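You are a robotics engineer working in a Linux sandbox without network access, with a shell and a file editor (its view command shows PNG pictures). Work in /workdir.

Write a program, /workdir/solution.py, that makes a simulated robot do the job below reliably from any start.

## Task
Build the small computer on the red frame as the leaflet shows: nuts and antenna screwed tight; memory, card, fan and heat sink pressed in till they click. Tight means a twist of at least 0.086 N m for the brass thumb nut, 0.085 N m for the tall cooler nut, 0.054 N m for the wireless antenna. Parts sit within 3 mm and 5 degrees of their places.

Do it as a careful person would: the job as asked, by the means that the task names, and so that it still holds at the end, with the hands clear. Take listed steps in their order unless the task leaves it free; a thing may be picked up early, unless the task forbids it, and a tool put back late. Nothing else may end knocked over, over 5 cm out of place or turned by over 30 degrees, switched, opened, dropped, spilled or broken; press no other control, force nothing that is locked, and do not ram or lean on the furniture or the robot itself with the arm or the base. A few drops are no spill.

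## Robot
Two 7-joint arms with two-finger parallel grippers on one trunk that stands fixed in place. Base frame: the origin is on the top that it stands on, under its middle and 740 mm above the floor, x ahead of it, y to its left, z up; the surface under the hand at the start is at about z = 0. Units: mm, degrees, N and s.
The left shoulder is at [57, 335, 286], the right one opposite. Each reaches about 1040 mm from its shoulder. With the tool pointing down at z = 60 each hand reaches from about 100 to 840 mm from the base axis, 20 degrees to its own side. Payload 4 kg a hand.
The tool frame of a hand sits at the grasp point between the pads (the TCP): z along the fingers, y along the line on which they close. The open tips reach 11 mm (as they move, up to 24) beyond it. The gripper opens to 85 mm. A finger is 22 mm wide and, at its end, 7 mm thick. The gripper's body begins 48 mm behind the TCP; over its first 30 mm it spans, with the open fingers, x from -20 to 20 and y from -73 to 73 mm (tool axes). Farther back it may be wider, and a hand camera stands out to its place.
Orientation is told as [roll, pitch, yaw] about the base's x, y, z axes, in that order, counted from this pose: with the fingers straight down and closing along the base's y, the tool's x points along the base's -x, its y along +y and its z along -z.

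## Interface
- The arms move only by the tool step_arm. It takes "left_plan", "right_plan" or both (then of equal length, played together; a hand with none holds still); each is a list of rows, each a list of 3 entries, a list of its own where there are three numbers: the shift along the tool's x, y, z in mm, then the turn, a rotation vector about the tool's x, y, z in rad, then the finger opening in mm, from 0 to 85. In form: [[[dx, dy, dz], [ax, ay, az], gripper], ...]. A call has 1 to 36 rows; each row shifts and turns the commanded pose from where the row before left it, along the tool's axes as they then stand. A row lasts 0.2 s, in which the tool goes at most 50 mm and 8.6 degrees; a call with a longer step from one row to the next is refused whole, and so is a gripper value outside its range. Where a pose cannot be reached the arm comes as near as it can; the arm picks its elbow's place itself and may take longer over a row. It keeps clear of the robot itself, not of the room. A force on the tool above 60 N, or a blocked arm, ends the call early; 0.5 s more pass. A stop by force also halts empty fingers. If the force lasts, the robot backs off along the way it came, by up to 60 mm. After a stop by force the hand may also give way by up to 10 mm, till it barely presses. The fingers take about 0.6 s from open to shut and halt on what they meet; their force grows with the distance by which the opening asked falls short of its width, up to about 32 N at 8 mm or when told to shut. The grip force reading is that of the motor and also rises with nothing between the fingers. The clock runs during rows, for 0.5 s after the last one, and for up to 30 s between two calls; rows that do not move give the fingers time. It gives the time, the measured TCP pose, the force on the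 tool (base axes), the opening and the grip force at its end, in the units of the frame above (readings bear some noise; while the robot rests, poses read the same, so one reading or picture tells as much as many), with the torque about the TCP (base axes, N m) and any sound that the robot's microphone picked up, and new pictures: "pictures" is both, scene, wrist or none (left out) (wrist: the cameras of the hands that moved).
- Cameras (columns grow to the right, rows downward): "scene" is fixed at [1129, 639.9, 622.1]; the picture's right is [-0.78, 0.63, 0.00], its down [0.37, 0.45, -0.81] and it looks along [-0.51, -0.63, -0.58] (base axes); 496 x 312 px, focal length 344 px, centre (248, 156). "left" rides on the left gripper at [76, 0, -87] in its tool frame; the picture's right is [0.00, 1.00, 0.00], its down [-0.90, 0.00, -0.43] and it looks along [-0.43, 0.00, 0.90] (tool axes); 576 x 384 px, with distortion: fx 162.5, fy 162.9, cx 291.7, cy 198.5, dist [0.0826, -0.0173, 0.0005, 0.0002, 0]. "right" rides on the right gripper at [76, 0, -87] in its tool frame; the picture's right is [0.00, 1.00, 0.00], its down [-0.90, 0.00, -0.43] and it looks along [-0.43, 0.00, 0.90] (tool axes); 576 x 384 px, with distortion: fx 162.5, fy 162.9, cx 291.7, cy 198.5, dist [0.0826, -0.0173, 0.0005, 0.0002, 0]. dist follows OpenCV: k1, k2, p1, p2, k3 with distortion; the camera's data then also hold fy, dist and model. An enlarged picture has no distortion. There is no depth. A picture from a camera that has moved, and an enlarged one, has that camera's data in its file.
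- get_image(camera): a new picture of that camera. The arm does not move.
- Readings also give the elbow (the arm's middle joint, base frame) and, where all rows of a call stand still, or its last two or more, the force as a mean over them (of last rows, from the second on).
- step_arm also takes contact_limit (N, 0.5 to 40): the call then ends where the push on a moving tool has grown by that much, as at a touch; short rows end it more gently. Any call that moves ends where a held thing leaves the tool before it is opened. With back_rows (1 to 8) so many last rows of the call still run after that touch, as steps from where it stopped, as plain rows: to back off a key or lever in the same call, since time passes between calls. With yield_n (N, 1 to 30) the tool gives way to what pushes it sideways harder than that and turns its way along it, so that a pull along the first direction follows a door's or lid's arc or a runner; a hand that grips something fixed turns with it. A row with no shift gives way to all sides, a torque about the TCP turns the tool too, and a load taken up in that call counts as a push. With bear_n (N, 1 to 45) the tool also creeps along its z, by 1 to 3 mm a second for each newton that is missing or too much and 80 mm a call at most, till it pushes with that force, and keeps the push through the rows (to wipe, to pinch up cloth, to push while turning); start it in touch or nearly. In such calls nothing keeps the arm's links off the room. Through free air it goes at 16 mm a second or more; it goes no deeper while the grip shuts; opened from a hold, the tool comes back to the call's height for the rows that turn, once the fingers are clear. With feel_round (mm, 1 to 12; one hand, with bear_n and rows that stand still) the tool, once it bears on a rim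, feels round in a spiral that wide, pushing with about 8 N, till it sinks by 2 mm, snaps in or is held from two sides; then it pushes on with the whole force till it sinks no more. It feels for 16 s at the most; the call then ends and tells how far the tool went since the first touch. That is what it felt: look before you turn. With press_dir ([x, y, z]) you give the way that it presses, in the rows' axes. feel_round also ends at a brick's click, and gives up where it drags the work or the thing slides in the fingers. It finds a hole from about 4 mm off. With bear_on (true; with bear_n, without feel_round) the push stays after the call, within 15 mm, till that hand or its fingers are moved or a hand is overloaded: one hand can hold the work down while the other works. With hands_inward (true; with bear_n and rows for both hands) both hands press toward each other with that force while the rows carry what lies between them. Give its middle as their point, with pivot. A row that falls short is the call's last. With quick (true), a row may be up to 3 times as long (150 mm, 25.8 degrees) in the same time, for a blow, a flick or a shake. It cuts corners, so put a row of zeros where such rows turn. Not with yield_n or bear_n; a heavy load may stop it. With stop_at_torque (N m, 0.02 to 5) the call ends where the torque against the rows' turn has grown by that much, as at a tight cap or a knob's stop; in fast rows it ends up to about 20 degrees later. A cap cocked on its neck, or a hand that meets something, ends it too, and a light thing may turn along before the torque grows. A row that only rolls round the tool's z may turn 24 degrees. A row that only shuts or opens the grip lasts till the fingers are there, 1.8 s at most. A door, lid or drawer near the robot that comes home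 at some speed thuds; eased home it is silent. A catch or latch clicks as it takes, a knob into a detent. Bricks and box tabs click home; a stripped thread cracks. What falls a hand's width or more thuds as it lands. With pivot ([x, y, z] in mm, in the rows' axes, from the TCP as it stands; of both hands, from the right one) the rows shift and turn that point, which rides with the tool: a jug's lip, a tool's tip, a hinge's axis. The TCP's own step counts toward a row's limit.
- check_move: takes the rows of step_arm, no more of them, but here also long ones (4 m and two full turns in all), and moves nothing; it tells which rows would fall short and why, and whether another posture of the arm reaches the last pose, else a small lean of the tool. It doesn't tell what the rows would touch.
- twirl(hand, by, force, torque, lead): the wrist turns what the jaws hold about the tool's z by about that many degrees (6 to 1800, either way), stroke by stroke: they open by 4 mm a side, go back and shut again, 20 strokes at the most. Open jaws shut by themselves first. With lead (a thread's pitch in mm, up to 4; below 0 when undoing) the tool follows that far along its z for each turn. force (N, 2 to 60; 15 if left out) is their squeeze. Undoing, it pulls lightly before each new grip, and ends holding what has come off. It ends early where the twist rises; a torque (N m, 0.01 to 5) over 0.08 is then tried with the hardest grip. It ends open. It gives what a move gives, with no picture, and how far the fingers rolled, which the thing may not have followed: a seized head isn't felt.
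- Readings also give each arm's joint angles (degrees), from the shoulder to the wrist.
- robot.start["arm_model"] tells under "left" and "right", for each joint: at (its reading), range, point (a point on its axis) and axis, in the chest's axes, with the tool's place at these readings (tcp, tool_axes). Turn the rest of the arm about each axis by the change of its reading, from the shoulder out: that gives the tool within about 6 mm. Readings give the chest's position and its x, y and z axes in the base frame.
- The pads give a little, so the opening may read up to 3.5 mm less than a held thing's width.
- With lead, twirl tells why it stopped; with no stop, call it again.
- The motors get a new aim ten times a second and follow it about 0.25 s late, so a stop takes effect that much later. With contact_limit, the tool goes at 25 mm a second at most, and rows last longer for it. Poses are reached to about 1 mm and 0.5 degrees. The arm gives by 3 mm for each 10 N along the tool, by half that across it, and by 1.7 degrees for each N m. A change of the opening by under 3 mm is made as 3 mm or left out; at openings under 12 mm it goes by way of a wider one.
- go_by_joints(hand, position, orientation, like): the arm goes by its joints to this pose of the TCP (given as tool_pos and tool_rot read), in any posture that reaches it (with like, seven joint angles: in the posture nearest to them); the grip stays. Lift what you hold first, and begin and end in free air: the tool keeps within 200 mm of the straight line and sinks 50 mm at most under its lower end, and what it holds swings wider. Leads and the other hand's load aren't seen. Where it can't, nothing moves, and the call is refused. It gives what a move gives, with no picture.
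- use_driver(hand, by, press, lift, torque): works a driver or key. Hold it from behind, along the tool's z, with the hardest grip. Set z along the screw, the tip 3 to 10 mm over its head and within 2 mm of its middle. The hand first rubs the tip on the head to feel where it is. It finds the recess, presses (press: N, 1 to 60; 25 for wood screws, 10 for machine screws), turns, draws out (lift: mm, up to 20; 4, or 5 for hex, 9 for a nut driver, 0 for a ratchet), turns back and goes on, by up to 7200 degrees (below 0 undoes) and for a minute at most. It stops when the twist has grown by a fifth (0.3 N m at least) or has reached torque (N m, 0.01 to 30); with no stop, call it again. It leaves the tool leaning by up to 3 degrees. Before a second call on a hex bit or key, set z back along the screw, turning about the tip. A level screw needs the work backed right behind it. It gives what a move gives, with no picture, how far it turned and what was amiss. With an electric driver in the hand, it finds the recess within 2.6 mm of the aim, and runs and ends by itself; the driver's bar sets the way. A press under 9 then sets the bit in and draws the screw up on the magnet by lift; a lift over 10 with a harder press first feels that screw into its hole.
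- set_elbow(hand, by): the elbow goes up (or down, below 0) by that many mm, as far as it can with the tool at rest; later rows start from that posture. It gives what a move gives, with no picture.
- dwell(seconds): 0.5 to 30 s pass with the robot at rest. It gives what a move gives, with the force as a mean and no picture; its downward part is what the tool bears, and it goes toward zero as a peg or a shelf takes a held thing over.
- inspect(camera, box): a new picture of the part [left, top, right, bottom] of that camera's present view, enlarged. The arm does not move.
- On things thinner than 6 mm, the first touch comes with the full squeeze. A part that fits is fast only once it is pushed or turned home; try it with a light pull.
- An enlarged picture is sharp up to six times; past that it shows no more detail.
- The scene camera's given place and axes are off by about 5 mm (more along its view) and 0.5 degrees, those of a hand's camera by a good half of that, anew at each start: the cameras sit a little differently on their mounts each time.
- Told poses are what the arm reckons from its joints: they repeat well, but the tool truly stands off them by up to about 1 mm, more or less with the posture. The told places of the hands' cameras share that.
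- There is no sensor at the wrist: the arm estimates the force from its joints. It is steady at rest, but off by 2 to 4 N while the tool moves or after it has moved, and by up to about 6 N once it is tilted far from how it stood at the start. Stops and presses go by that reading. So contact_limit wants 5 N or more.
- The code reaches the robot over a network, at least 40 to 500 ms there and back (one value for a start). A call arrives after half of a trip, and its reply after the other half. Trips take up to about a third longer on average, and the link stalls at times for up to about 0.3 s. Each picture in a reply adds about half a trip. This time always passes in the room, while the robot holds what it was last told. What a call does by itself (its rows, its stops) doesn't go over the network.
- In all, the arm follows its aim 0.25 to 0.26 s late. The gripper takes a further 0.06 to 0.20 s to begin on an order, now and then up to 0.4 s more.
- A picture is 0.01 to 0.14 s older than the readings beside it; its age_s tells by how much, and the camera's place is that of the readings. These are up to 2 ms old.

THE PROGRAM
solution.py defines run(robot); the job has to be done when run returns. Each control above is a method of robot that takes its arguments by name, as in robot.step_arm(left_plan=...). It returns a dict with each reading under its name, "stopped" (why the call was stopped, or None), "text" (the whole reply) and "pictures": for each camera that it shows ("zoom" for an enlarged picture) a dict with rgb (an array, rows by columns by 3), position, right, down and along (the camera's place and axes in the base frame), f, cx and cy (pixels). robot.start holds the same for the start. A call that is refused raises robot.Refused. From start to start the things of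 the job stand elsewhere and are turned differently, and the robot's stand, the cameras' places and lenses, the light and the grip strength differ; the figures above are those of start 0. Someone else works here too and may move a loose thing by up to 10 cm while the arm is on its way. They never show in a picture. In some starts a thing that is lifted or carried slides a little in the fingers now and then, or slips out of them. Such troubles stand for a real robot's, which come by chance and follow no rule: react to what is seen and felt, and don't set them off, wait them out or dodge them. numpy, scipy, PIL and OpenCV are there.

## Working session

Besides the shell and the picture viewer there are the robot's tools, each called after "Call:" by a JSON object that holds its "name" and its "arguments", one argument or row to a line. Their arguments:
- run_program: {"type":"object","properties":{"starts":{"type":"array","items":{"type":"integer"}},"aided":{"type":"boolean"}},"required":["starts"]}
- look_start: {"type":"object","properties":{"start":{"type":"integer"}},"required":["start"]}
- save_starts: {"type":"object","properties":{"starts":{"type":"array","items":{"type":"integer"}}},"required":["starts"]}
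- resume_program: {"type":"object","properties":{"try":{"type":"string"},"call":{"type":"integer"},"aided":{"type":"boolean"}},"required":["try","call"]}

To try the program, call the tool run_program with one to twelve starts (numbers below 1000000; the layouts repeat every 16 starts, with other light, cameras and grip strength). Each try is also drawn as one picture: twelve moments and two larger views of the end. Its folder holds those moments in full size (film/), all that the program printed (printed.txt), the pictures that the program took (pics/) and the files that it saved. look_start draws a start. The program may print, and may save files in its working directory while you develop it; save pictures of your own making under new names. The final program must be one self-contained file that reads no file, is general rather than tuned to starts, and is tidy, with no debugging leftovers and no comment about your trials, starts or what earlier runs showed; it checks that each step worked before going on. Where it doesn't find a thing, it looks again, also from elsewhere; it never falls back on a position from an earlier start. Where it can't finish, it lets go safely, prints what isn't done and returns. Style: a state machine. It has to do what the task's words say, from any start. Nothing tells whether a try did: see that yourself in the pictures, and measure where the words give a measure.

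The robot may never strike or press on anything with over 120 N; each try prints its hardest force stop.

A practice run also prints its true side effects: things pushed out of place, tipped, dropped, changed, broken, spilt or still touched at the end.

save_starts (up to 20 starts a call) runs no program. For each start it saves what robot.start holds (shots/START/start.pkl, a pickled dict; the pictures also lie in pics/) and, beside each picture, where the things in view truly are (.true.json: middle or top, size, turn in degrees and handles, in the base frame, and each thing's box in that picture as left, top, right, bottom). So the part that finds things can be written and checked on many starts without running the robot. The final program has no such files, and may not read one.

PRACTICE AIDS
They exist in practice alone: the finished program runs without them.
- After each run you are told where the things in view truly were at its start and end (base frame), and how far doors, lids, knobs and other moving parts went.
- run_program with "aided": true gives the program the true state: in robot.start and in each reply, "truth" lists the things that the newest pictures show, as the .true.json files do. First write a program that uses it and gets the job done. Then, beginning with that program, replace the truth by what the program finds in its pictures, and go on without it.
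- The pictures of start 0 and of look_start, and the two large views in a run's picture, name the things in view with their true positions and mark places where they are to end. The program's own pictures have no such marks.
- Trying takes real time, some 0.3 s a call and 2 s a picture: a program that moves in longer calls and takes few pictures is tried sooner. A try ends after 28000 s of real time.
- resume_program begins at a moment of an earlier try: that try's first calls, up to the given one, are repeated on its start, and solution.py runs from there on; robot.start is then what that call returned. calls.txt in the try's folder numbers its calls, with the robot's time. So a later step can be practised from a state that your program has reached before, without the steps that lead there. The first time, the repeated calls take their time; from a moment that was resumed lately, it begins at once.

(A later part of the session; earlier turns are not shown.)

```bash
cd /workdir && sed -n 140,292p src/b_shapes.py; cat t65.py; cat t16.py; cat mock.py
```

```text
        shape.box(sorted((20 * side, 46.75 * side)), (-8.8, 8.8), (0, 2.7), foot=False)
        shape.ring(np.array([40 * side, 0, 2.7]), 2.8)
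        shape.dab('pale', [(x * side, y, 2.7) for x in (32, 38, 44) for y in (-6, 6)])
        shape.paint('black', (-25, 25), (26.9 * side,) * 2, (23, 25), 5)
    shape.solid((-20, 20), (-20, 20), (0, 4))
    return shape


def fan_shape():
    shape = Shape(1.5)
    shape.box((-25, 25), (-25, 25), (0, 15))
    shape.ring(15 * Z, 23.4)
    for radius in (5, 12, 17):
        shape.dab('black', circle(radius, 15, 12))
    for x, y in itertools.product((-1, 1), repeat=2):
        shape.dab('pale', [(a * x, b * y, 15) for a, b in ((22, 22), (19, 19), (22.5, 15), (15, 22.5), (22, 19), (19, 22))])
    return shape


def memory_shape():
    shape = Shape(2.0)
    shape.box((-66.5, 66.5), (-3.1, 3.1), (13, 37.2), foot=False)
    shape.solid((-66.5, 66.5), (-3.1, 3.1), (6, 14))
    shape.solid((-64, 64), (-0.7, 0.7), (0, 6))
    shape.box((54.4, 66.6), (-3.4, 3.4), (29.4, 37.6))
    shape.paint('purple', (-65, 52), (0, 0), (37.2, 37.2), 3)
    shape.paint('orange', (56, 65), (-1, 1), (37.6, 37.6), 1.2)
    for side in (-1, 1):
        shape.panel(1, 3.1 * side, (-40.4, 20.8), (11.7, 24.1))
        for xs in ((-65, -43), (24, 52)):
            shape.paint('purple', xs, (3.1 * side,) * 2, (14, 34), 9)
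        shape.paint('orange', (57, 64), (3.4 * side,) * 2, (31, 36), 1.5)
    return shape


def card_shape():
    shape = Shape(2.0)
    shape.box((-8, -4), (-67.8, 67.8), (7.3, 64), 'black')
    shape.box((-4, 8), (-66.5, 66.5), (8, 60.7))
    shape.paint('pale', (0, 6), (-64, 64), (60.7, 60.7), 3)
    for y in (-32, 32):
        shape.ring(np.array([8, y, 33]), 23.3, (Y, Z))
        shape.paint('black', (8, 8), span(y, 26), span(33, 26), 7)
    for y in (-61, 0, 61):
        shape.paint('pale', (8, 8), span(y, 6), (12, 56), 5)
    shape.solid((-5.8, -4.2), (-41.5, 41.5), (0, 7.3))
    shape.outline([(-5.81, -41.5, 7), (-5.81, -41.5, 0), (-5.81, 41.5, 0), (-5.81, 41.5, 7)])
    for x in (-5.8, -4.2):
        shape.paint('brass', (x, x), (-26, 40), (1, 3), 1.5)
    return shape


def drive_shape():
    shape = Shape(2.5)
    shape.box((-3.2, 3.2), (-34.7, 34.7), (22, 99.8), foot=False)
    shape.solid((-3.2, 3.2), (-34.7, 34.7), (0, 23))
    shape.paint('teal', (-1.5, 1.5), (-33, 33), (99.8, 99.8), 2)
    for side in (-1, 1):
        shape.panel(0, 3.2 * side, (-29.5, 29.5), (29.9, 80.2))
        shape.paint('teal', (0, 0), (34.7 * side,) * 2, (20, 98), 4)
        shape.paint('teal', (3.2 * side,) * 2, (-33, 33), (14, 27), 6)
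        shape.paint('grey', (3.2 * side,) * 2, (-26, 26), (40, 56), 8)
    return shape


def supply_shape():
    shape = Shape(2.0)
    shape.box((-49.6, 49.6), (-26.6, 26.6), (0, 39.6))
    for side in (-1, 1):
        shape.panel(1, 26.6 * side, (-35, 35), (14.2, 26.7))
        shape.paint('pale', (-48, 48), span(23.5 * side, 2), (39.6, 39.6), 4)
        shape.paint('pale', span(46 * side, 2), (-22, 22), (39.6, 39.6), 4)
    shape.paint('grey', (-38, 38), (-17, 17), (39.6, 39.6), 8)
    return shape


def holder_shape(length, width, height, floor=0.0):
    shape = Shape(2.0)
    shape.box(span(0, length), span(0, width), (floor, floor + height), 'pale')
    return shape


def mat_shape():
    shape, xs, ys = Shape(8.0), span(0, 320), span(0, 840)
    shape.solid(xs, ys, (0, MAT_TOP))
    shape.square(xs, ys, MAT_TOP)
    return shape


def leaflet_shapes():
    """The leaflet's lower margin, by which it is found, and the whole leaning sheet."""
    margin, sheet, slope = Shape(5.0), Shape(), np.array([-0.5, 0, 0.866])
    margin.solid((-12, 0), (-210, 210), (-1, 0))
    margin.line((0, -210, 0), (0, 210, 0))
    margin.paint('pale', (-5, -5), (-208, 208), (0, 0), 8)
    for y in (-210, 210):
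        for _ in range(4):
            margin.line((0, y, 0), (0, y, 0) + 40 * slope)
    for along in np.arange(9, 298, 9):
        sheet.solid((-150, (along - 9) * slope[0]), (-210, 210), ((along - 9) * slope[2], along * slope[2]))
    return margin, sheet


def pads_shape(opening):
    """The outlines of the finger pads, in the tool's frame."""
    shape, tip = Shape(1.0), tip_reach(opening)
    for side in (-1, 1):
        inner, grey, outer = (side * (opening / 2 + depth) for depth in (0.2, 1.7, 6.8))
        shape.line((11, grey, tip - 36), (11, grey, tip - 7))
        shape.line((11, outer, tip - 36), (11, outer, tip - 7))
        shape.line((11, grey, tip - 37.5), (11, outer, tip - 37.5))
        shape.line((9.7, grey, tip - 1.65), (9.7, outer, tip - 1.65))
        shape.line((6, inner, tip), (-6, inner, tip))
        shape.line((-11, inner, tip - 7), (-11, inner, tip - 26))
    return shape


def tip_reach(opening):
    """How far the finger tips stand beyond the TCP."""
    return np.sqrt(57.15 ** 2 - (opening / 2 - 4.9) ** 2) - 31.6


def finger_solids(opening, squeezed=None):
    """Boxes round the fingers and round their links, in the tool's frame, over the way from opening to squeezed."""
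    squeezed = opening if squeezed is None else squeezed
    tip, inner, half = tip_reach(squeezed), squeezed / 2, opening / 2
    fingers = (((-11, 11), (inner, half + 7), (tip - 38, tip)),
               ((-8, 8), (half + 6, half + 11), (tip - 14, tip - 5)),
               ((-8, 8), (half + 6, half + 14), (tip - 38, tip - 14)))
    links = (((-14, 14), (half + 3, half + 24), (tip - 55, tip - 33)),
             ((-20, 20), (max(half - 20, 3), max(half + 28, 55)), (-70, tip - 48)))
    return [np.array([[(xs[0], low, zs[0]), (xs[1], high, zs[1])] for xs, ys, zs in group for low, high in (ys, (-ys[1], -ys[0]))])
            for group in (fingers, links)]


PALM = np.array([[(-21, -58, -100), (21, 58, -48)], [(-33, -26, -100), (33, 26, -62)],
                 [(-57, -16, -116), (-33, 16, -86)], [(60, -13, -120), (100, 13, -82)]], float)
CUFF = np.array([[(-43, -25, -350), (43, 25, -84)], [(-25, -43, -350), (25, 43, -84)], [(38, -47, -168), (80, 47, -118)]], float)


def hand_solids(opening):
    return np.vstack([*finger_solids(opening), PALM, CUFF])


@lru_cache(None)
def hand_skin(opening, squeezed):
    """Points on the hand, in groups, each with how far a thing between its points may be from the nearest."""
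    fingers, links = finger_solids(opening, squeezed)
    return (skin(fingers, 4.5), 1.2), (skin(np.vstack([links, PALM]), 13), 6.0), (skin(CUFF, 32), 14.0)


FRAME, BOARD, MAT = frame_shape(), board_shape(), mat_shape()
LEAFLET_MARGIN, LEAFLET = leaflet_shapes()
from bn import *
import collections
def route(b,c,part,step):
    txt=''
    for _ in range(4):
        P=Planner(b,c,part,step); arm,part.pose,g=P.pick(); lean=lambda p:angle_between((p@g.poses[0])[:3,2],-Z)
        txt+='%s%.0f/w%.0f'%(arm.name[0].upper(),lean(part.pose),g.widths[0]); leg=P.next_leg(arm,g)
        for _ in range(2):
            if leg.end=='pass': arm,g=c.other(arm),leg.grip; txt+='>pass'; leg=P.next_leg(arm,g)
        txt+='>%s%.0f '%(leg.end[0],lean(leg.pose))
        if leg.end=='seat': return txt
        part.pose=leg.pose
    raise Trouble('loop '+txt)
def dropped(b,part,step,stance,rng):
    sh=part.shape; R=b.relief(part); start=part.middle; seat=b.seat(step)[:3,3]
    for _ in range(300):
        p=start+(seat-start)*(rng.uniform(0,.3) if rng.random()<.6 else rng.uniform(.3,1.05))+rng.normal(0,25,3)
        T=turn(Z,rng.uniform(0,360))@stance; T=sh.rested(shift(p-carry(T,sh.middle))@T,0)
        pts=carry(T,sh.points); h=R.heights(pts); lift=(h-pts[:,2]).max(); T=raised(T,lift); touch=pts[(pts[:,2]+lift-h)<1.0]
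        if len(touch)>3 and lift<45 and np.linalg.norm(touch[:,:2].mean(0)-carry(T,sh.middle)[:2])<.35*sh.radius: return T
if __name__=='__main__':
  rng=np.random.default_rng(int(sys.argv[1])); tally=collections.defaultdict(list)
  for L in [int(a) for a in sys.argv[2:]]:
    m,b,c,sc=bench_of(L)
    for step in STEPS:
        part=next(t for t in b.loose if t.kind is step.kind); home=part.pose; k=step.kind
        for i,stance in enumerate(k.stances):
            if k is MOTHERBOARD and i>0: continue
            if k in (MEMORY,DRIVE,CARD,PROCESSOR) and np.ptp(carry(stance,box_corners(k.shape.bounds))[:,2])>20: continue
            if k in (ANTENNA,) and i<2: continue
            part.pose=home; T=dropped(b,part,step,stance,rng)
            if T is None: continue
            part.pose=T; t0=time.process_time()
            try: route(b,c,part,step); ok=1
            except Trouble as e: ok=0; print(L,k.name,i,carry(T,k.shape.middle).round(),'foot %.0f'%k.shape.heights(T)[0],'moved'*(part.pose is not T),e,flush=True)
            tally[k.name,i].append((ok,time.process_time()-t0))
        b.loose.remove(part); part.pose=b.seat(step); b.mounted.append(part)
  print('; '.join(f'{n.split()[-1]}{i} {sum(o for o,_ in v)}/{len(v)} {max(t for _,t in v):.0f}s' for (n,i),v in tally.items()))
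from bn import *
class M2(Mock):
    def step_arm(s,**k):
        B=s.B; a=B.arm; n=a.name; stop=None; rows=k.get(n+'_plan'); heard=''
        r=Mock.step_arm(s,**k)
        for h in B.crew.arms:
            if s.w[h.name]==0 and B.part is not None and s.state in('pick','pass_on','line_up','seat','put_down','carry','unload') :
                s.w[h.name]=h.load.grip.widths[0] if h.load else s.width
        if a.load and s.state in('seat','put_down') and rows:
            z=(s.pose[n]@a.load.pose)[2,3]; fl=B.bench.seat(B.step)[2,3]+B.step.rest if s.state=='seat' else B.leg.pose[2,3]
            if z<fl: s.pose[n]=raised(s.pose[n],fl-z); stop='contact' if 'contact_limit' in k else None
        if s.state in('seat','press') and rows and 'bear_n' in k and (s.state=='press' or s.k%2): heard='heard: snap'
        # hands apart?
        L,R=s.pose['left'],s.pose['right']
        if within((inverse(L)@R)[None],skin(hand_solids(float(s.w['right'])),14),hand_solids(float(s.w['left'])),3)[0]: print('  HANDS TOUCH',s.state)
        r=s.reply(); r['stopped']=stop; r['text']=heard; return r
    def twirl(s,hand,**k):
        s.t+=12; r=s.reply(); r['text']='stopped: the twist at the wrist rose to the torque asked for'; return r
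    def inspect(s,camera,box): s.pics+=1; return Mock.inspect(s,camera,box)
for L in [int(a) for a in sys.argv[1:]]:
    m=M2(L); m.k=L; m.pics=0; m.state=''; B=m.B=Builder(m); _,b,_,_=bench_of(L); t0=time.process_time(); sc=B.scout
    def survey(): B.bench.__dict__.update(b.__dict__)
    sc.survey=survey; sc.find_frame=lambda:None
    def stub(name,result):
        real=getattr(sc,name)
        def f(*a,**k):
            keep=[(t,t.pose) for t in B.bench.things()]; ld=[(h.load,h.load.pose) for h in B.crew.arms if h.load]
            if L==0: real(*a,**k)
            for t,p in keep: t.pose=p
            for l,p in ld: l.pose=p
            return result
        setattr(sc,name,f)
    for n,r in(('match',True),('confirm',True),('follow',(0,0)),('align',True)): stub(n,r)
    def spy(name):
        real=getattr(Builder,name)
        def f(*a):
            m.state=name
            if name=='take': m.state='pick'; m.width=a[1].widths[0]
            return real(B,*a)
        f.__name__=name; setattr(B,name,f)
    for n in 'locate pick take carry put_down pass_on line_up seat verify press screw mount recover unload'.split(): spy(n)
    B.run(); print(L,'t %.0f calls %d pics %d cpu %.0f rss %d'%(m.t,m.calls/2,m.pics,time.process_time()-t0,rss()),flush=True)
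"""A kinematic stand-in for the robot, to catch errors before a real try."""
from ds import *
class Mock:
    class Refused(Exception): pass
    def __init__(s,k):
        s.start=pickle.load(open(f'/workdir/shots/{k%16}/start.pkl','rb')); s.arms={n:Arm(s,n) for n in('left','right')}
        s.pose={n:a.pose for n,a in s.arms.items()}; s.w=dict(left=85,right=85); s.t=0; s.j={n:a.roll for n,a in s.arms.items()}; s.calls=0
    def reply(s):
        r=dict(time=s.t,text='',stopped=None,pictures={}); s.calls+=1
        for n,T in s.pose.items():
            r[n+'_tool_pos']=T[:3,3].tolist(); r[n+'_tool_rot']=Rotation.from_matrix(T[:3,:3]@DOWNWARD[:3,:3]).as_euler('xyz',degrees=True).tolist()
            r[n+'_grip_width']=s.w[n]; r[n+'_force']=[0,0,0]; r[n+'_joint angles']=[0]*6+[s.j[n]*s.arms[n].side]
        return r
    def step_arm(s,**k):
        for n in s.pose:
            rows=k.get(n+'_plan')
            if rows is None: continue
            assert 1<=len(rows)<=36
            for d,a,g in rows:
                assert np.linalg.norm(d)<=50 and 0<=g<=85 and (np.degrees(np.linalg.norm(a))<=8.6 or (abs(a[0])+abs(a[1])==0 and np.degrees(abs(a[2]))<=24)),(d,a,g)
                s.pose[n]=s.pose[n]@shift(d)@turn(np.degrees(a)); s.w[n]=g; s.t+=.2
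                st,tw,be,ro=s.arms[n].posture(s.pose[n]); s.j[n]+=wrapped(ro-s.j[n])
                if st>735 or st<250 or abs(s.j[n])>170 or be<12 or be>120: print('  LIMIT',n,s.pose[n][:3,3].round(),np.round([st,tw,be,s.j[n]]))
        s.t+=.8; return s.reply()
    def go_by_joints(s,hand,position,orientation,like):
        T=shift(position); T[:3,:3]=Rotation.from_euler('xyz',orientation,degrees=True).as_matrix()@DOWNWARD[:3,:3]; s.pose[hand]=T; s.j[hand]=s.arms[hand].posture(T)[3]; return s.reply()
    def inspect(s,camera,box):
        assert 0<=box[0]<box[2]<=576 and 0<=box[1]<box[3]<=384,box
        c=s.pose[camera]@Arm.MOUNT; r=s.reply()
        r['pictures']['zoom']=dict(rgb=np.zeros((384,576,3),np.uint8),f=300,cx=288,cy=192,position=c[:3,3],down=c[:3,1],along=c[:3,2]); return r
```

```bash
cd /workdir && ls; ls -d */ | head -30; for d in $(find . -maxdepth 2 -type d -name "019*"); do echo $d; cat $d/printed.txt; done
```

```text
__pycache__
ba.py
bn.py
build.sh
cal4.pkl
calres.pkl
calres2.pkl
dev.py
dev_head.py
dq.py
dr.py
ds.py
ds2.py
e1.py
e2.py
ed.py
h1.py
h2.py
lg.py
lib0.py
m1.pkl
m1.py
m2.pkl
m2.py
m3.pkl
m3.py
m4.py
m5.py
m6.py
m7.py
m8.py
meas.py
mock.py
mont.py
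pics
runs
sets.py
shots
solution.py
src
src_017
src_018
src_old
start0
subsets.txt
t1.py
t10.py
t11.py
t12.py
t13.py
t14.py
t15.py
t16.py
t17.py
t18.py
t19.py
t2.py
t20.py
t21.py
t22.py
t23.py
t24.py
t25.py
t26.py
t27.py
t28.py
t29.py
t3.py
t30.py
t31.py
t32.py
t33.py
t34.py
t35.py
t36.py
t37.py
t38.py
t39.py
t4.py
t40.py
t41.py
t42.py
t43.py
t44.py
t45.py
t46.py
t47.py
t48.py
t49.py
t5.py
t50.py
t51.py
t52.py
t6.py
t60.py
t61.py
t62.py
t63.py
t64.py
t65.py
t66.py
t7.py
t8.py
t9.py
t_close.py
t_collect.py
v
x1.py
x2.py
x3.py
x4.py
x5.py
x60.py
y1.py
__pycache__/
pics/
runs/
shots/
src/
src_017/
src_018/
src_old/
start0/
v/
./runs/019_start2
touch 45.8 [730. 320.  19.]
depth 6.0 real 6.2 rise 1.7 w 37.6 Fz 2.6 | lifted w 37.2 [-1.  0. 12.] 2
depth 5.3 real 4.3 rise 0.5 w 34.8 Fz 3.4 | lifted w 34.8 [-1.  0. 12.] 1
depth 4.7 real 4.8 rise 1.3 w 34.8 Fz 2.1 | lifted w 34.8 [-1.  0. 12.] 0
depth 4.1 real 3.9 rise 0.8 w 34.8 Fz 3.1 | lifted w 34.8 [-1.  1. 12.] 0
depth 3.5 real 3.6 rise 0.4 w 34.8 Fz 1.7 | lifted w 34.8 [-1.  1. 14.] 0
depth 2.9 real 2.9 rise 0.2 w 34.8 Fz 1.2 | lifted w 34.8 [-1.  0. 14.] 0
depth 2.3 real 2.5 rise 0.2 w 34.8 Fz 0.9 | lifted w 34.8 [-1. -1. 14.] 0
./runs/019_start7
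touch 45.2 [680. 370.  19.]
depth 6.0 real 5.7 rise 1.2 w 37.2 Fz 2.4 | lifted w 37.2 [-2.  0. 12.] 2
depth 5.3 real 5.5 rise 1.1 w 37.2 Fz 1.8 | lifted w 37.2 [-2.  0. 13.] 2
depth 4.7 real 5.0 rise 0.8 w 34.8 Fz 2.3 | lifted w 34.8 [ 0.  1. 13.] 1
depth 4.1 real 3.7 rise 0.1 w 34.8 Fz 1.7 | lifted w 34.8 [-1.  1. 13.] 1
depth 3.5 real 3.4 rise 0.2 w 34.8 Fz -0.4 | lifted w 34.8 [-1. -1. 14.] 0
depth 2.9 real 2.9 rise 0.0 w 34.8 Fz 1.4 | lifted w 34.8 [ 0.  0. 14.] 1
depth 2.3 real 2.5 rise 0.0 w 34.8 Fz 0.0 | lifted w 34.8 [ 0.  0. 14.] 1
./runs/019_start10
touch 46.8 [680. 320.  19.]
depth 6.0 real 5.9 rise 1.1 w 37.5 Fz 2.4 | lifted w 37.5 [-1.  0. 12.] 2
depth 5.3 real 4.4 rise -0.2 w 37.2 Fz 0.2 | lifted w 37.2 [-1.  0. 13.] 2
depth 4.7 real 4.7 rise 0.4 w 34.8 Fz 2.7 | lifted w 31.2 [1. 9. 0.] 0
depth 4.1 real 4.0 rise 0.3 w 35.1 Fz -0.7 | lifted w 35.1 [ 0. -1. 13.] 0
depth 3.5 real 3.5 rise -0.1 w 35.1 Fz 0.3 | lifted w 35.1 [ 0. -1. 15.] 0
depth 2.9 real 2.9 rise 0.0 w 34.8 Fz -0.6 | lifted w 34.8 [ 0.  0. 14.] 0
depth 2.3 real 2.4 rise -0.1 w 34.8 Fz -0.4 | lifted w 34.8 [ 0.  0. 14.] 0
./runs/019_start15
touch 46.1 [680. 370.  19.]
depth 9.0 real 8.9 rise 0.1 w 39.9 Fz 2.3 | lifted w 39.9 [ 0. -1. 14.] 1
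depth 8.0 real 7.9 rise 0.3 w 39.9 Fz 0.6 | lifted w 39.9 [ 0.  0. 14.] 1
depth 7.5 real 6.5 rise 0.2 w 39.9 Fz 4.8 | lifted w 39.9 [ 0.  1. 13.] 0
depth 7.0 real 7.4 rise 0.2 w 39.9 Fz 2.0 | lifted w 39.9 [ 0.  0. 14.] 2
depth 6.5 real 6.8 rise 2.0 w 37.5 Fz 2.9 | lifted w 37.5 [-1.  0. 12.] 2
depth 6.0 real 5.5 rise 1.0 w 37.2 Fz 2.6 | lifted w 37.2 [-1.  0. 12.] 2
depth 5.5 real 5.6 rise 1.8 w 34.8 Fz 3.4 | lifted w 34.8 [-1.  1. 11.] 1
./runs/019_start4
touch 45.2 [680. 370.  19.]
depth 6.0 real 6.0 rise 1.4 w 37.6 Fz 1.6 | lifted w 37.6 [-1.  0. 12.] 3
depth 5.3 real 5.5 rise 1.3 w 37.6 Fz 1.4 | lifted w 37.6 [-1.  0. 13.] 3
depth 4.7 real 4.7 rise 0.5 w 38.0 Fz -1.5 | lifted w 38.0 [ 0. -1. 14.] 4
depth 4.1 real 4.0 rise 0.3 w 34.6 Fz -0.7 | lifted w 34.6 [ 0. -1. 14.] 1
depth 3.5 real 2.7 rise 0.1 w 34.6 Fz -2.2 | lifted w 34.6 [ 1.  1. 13.] 1
depth 2.9 real 2.3 rise -0.2 w 34.6 Fz -1.9 | lifted w 34.6 [ 0.  1. 13.] 1
depth 2.3 real 2.0 rise 3.3 w 0.0 Fz 3.0 | lifted w 0.0 [-4.  0.  0.] 0
./runs/019_start12
[ 575. -245.   46.]
0 -90 w 0.0 z 54.1 model tip 28.8
20 -90 w 20.0 z 54.5 model tip 29.2
35 -90 w 34.8 z 53.4 model tip 29.2
41 -90 w 40.8 z 52.7 model tip 29.3
50 -90 w 49.6 z 48.6 model tip 26.6
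41 -180 w 40.8 z 54.6 model tip 31.2
35 -180 w 34.8 z 53.8 model tip 29.6
0 -180 w 0.0 z 54.0 model tip 28.7
```

```bash
cd /workdir && cut -c1-190 runs/019_start7/log.txt | sed -n '1,12p;40,62p'; python3 -c "
import numpy as np
f=lambda o:np.sqrt(57.15 ** 2 - (o / 2 - 4.9) ** 2) - 31.6
print(f(0),f(35),f(43))"
```

```text
#1 t8 go_by l 0  [400.2, 499.9, 329.8] [0.3, 0.0, -154.4] F [0.1, 0.9, -0.2] w 85.2 J7 1.5 
#2 t14 step_ l 22  [679.7, 371.9, 60.9] [0.3, -0.3, 90.3] F [-0.9, 0.0, 0.5] w 0.0 J7 81.6 
#3 t14 inspect left [150, 100, 430, 290]
#4 t15 step_ l 3  [679.3, 371.5, 53.6] [-0.2, 0.0, 89.8] F [-0.5, 0.5, -0.7] w 0.0 J7 81.9 
#5 t17 step_ l 6 {'contact_limit': 7} [679.4, 370.9, 45.1] [-0.1, 0.0, 89.8] F [0.4, 0.2, 0.4] w 0.0 J7 81.7 stopped in row 6 (left hand): the force on the tool changed by as much as was ask
#6 t19 step_ l 3 {'contact_limit': 9} [680.6, 370.5, 45.1] [0.3, -0.3, 90.3] F [-0.5, -0.3, 0.9] w 0.0 J7 81.3 stopped in row 3 (left hand): the force on the tool changed by as much as was a
#7 t20 step_ l 1  [679.5, 371.2, 59.0] [0.2, -0.3, 90.3] F [1.0, 0.8, -0.8] w 0.0 J7 81.5 
#8 t21 step_ l 3  [679.7, 370.8, 59.2] [0.2, -0.3, 90.3] F [0.4, 0.4, -1.3] w 43.7 J7 81.5 
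#9 t21 inspect left [150, 100, 430, 290]
#10 t23 step_ l 2  [679.7, 370.3, 47.6] [-0.2, 0.0, 89.8] F [-0.7, 0.0, 0.4] w 43.7 J7 81.7 
#11 t24 step_ l 3 {'contact_limit': 7} [679.3, 370.0, 37.8] [-0.2, 0.0, 89.8] F [0.0, -0.3, -0.1] w 43.7 J7 81.6 
#12 t25 step_ l 2  [679.4, 370.1, 38.1] [0.1, 0.4, 90.3] F [-0.8, -0.6, 0.2] w 43.7 J7 81.5 
#40 t59 step_ l 3 {'contact_limit': 7} [677.8, 369.9, 39.3] [0.1, 0.0, 90.1] F [1.4, 0.3, 0.3] w 43.2 J7 81.5 
#41 t60 step_ l 2  [677.8, 370.0, 39.4] [0.1, 0.1, 90.1] F [1.4, 0.3, 0.4] w 43.2 J7 81.5 
#42 t61 step_ l 2  [678.3, 371.1, 39.5] [-0.4, 0.0, 89.7] F [-0.1, -0.8, -0.2] w 43.2 J7 81.7 
#43 t62 step_ l 2  [677.0, 369.8, 39.1] [0.0, -0.3, 89.8] F [0.8, 0.9, 0.2] w 43.2 J7 81.4 
#44 t64 step_ l 3  [677.2, 369.6, 39.9] [0.2, 0.0, 90.2] F [-0.3, 0.9, 2.2] w 34.8 J7 81.3 
#45 t65 step_ l 3  [677.3, 369.6, 39.9] [0.2, 0.0, 90.2] F [0.0, 0.9, 2.3] w 34.8 J7 81.3 
#46 t66 step_ l 3  [678.1, 370.3, 52.5] [-0.2, -0.1, 89.9] F [-0.7, 0.4, -1.6] w 34.8 J7 81.7 
#47 t68 step_ l 4  [678.0, 370.6, 52.9] [-0.2, -0.1, 89.8] F [-0.4, 0.8, -0.1] w 34.8 J7 81.8 
#48 t68 inspect left [150, 100, 430, 290]
#49 t70 step_ l 4 {'contact_limit': 7} [678.1, 370.7, 40.2] [-0.2, -0.1, 89.8] F [0.5, 0.3, -0.6] w 34.8 J7 81.6 
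#50 t72 step_ l 3  [678.1, 370.7, 39.2] [-0.2, -0.1, 89.8] F [-0.6, 1.5, -1.7] w 46.3 J7 81.6 
#51 t72 step_ l 1  [677.8, 369.8, 54.3] [-0.2, -0.1, 89.9] F [0.6, 0.5, -0.1] w 46.3 J7 81.7 
#52 t74 step_ l 3  [678.1, 369.9, 54.5] [-0.2, -0.1, 89.9] F [0.6, 0.5, 0.1] w 43.2 J7 81.8 
#53 t74 inspect left [150, 100, 430, 290]
#54 t75 step_ l 2  [677.7, 371.3, 49.7] [-0.2, -0.1, 89.9] F [-0.5, 1.5, 0.1] w 43.2 J7 81.8 
#55 t77 step_ l 3 {'contact_limit': 7} [678.4, 371.2, 39.8] [0.1, 0.3, 89.9] F [-0.4, -0.7, 1.0] w 43.2 J7 82.0 
#56 t78 step_ l 2  [677.5, 371.6, 40.1] [0.1, -0.4, 89.9] F [-0.1, 0.2, 1.5] w 43.2 J7 81.6 
#57 t79 step_ l 2  [678.5, 371.2, 40.1] [0.1, 0.3, 90.4] F [-0.8, 1.0, 0.8] w 43.2 J7 81.6 
#58 t80 step_ l 2  [677.0, 371.2, 40.3] [-0.3, -0.1, 89.9] F [0.3, 0.6, -1.2] w 43.2 J7 81.6 
#59 t82 step_ l 3  [677.1, 371.1, 40.4] [-0.3, -0.1, 89.9] F [-1.1, 0.2, 1.5] w 34.8 J7 81.6 
#60 t83 step_ l 3  [677.2, 371.1, 40.4] [-0.3, -0.1, 89.9] F [-0.7, 0.2, 1.7] w 34.8 J7 81.6 
#61 t84 step_ l 3  [678.2, 370.9, 53.0] [-0.2, 0.0, 89.9] F [0.1, 0.5, -1.4] w 34.8 J7 81.9 
#62 t86 step_ l 4  [677.8, 371.7, 53.2] [0.5, 0.0, 89.9] F [1.0, 0.5, -0.8] w 34.8 J7 82.2 
25.339551280283196 24.143721619568964 23.08603569468169
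```

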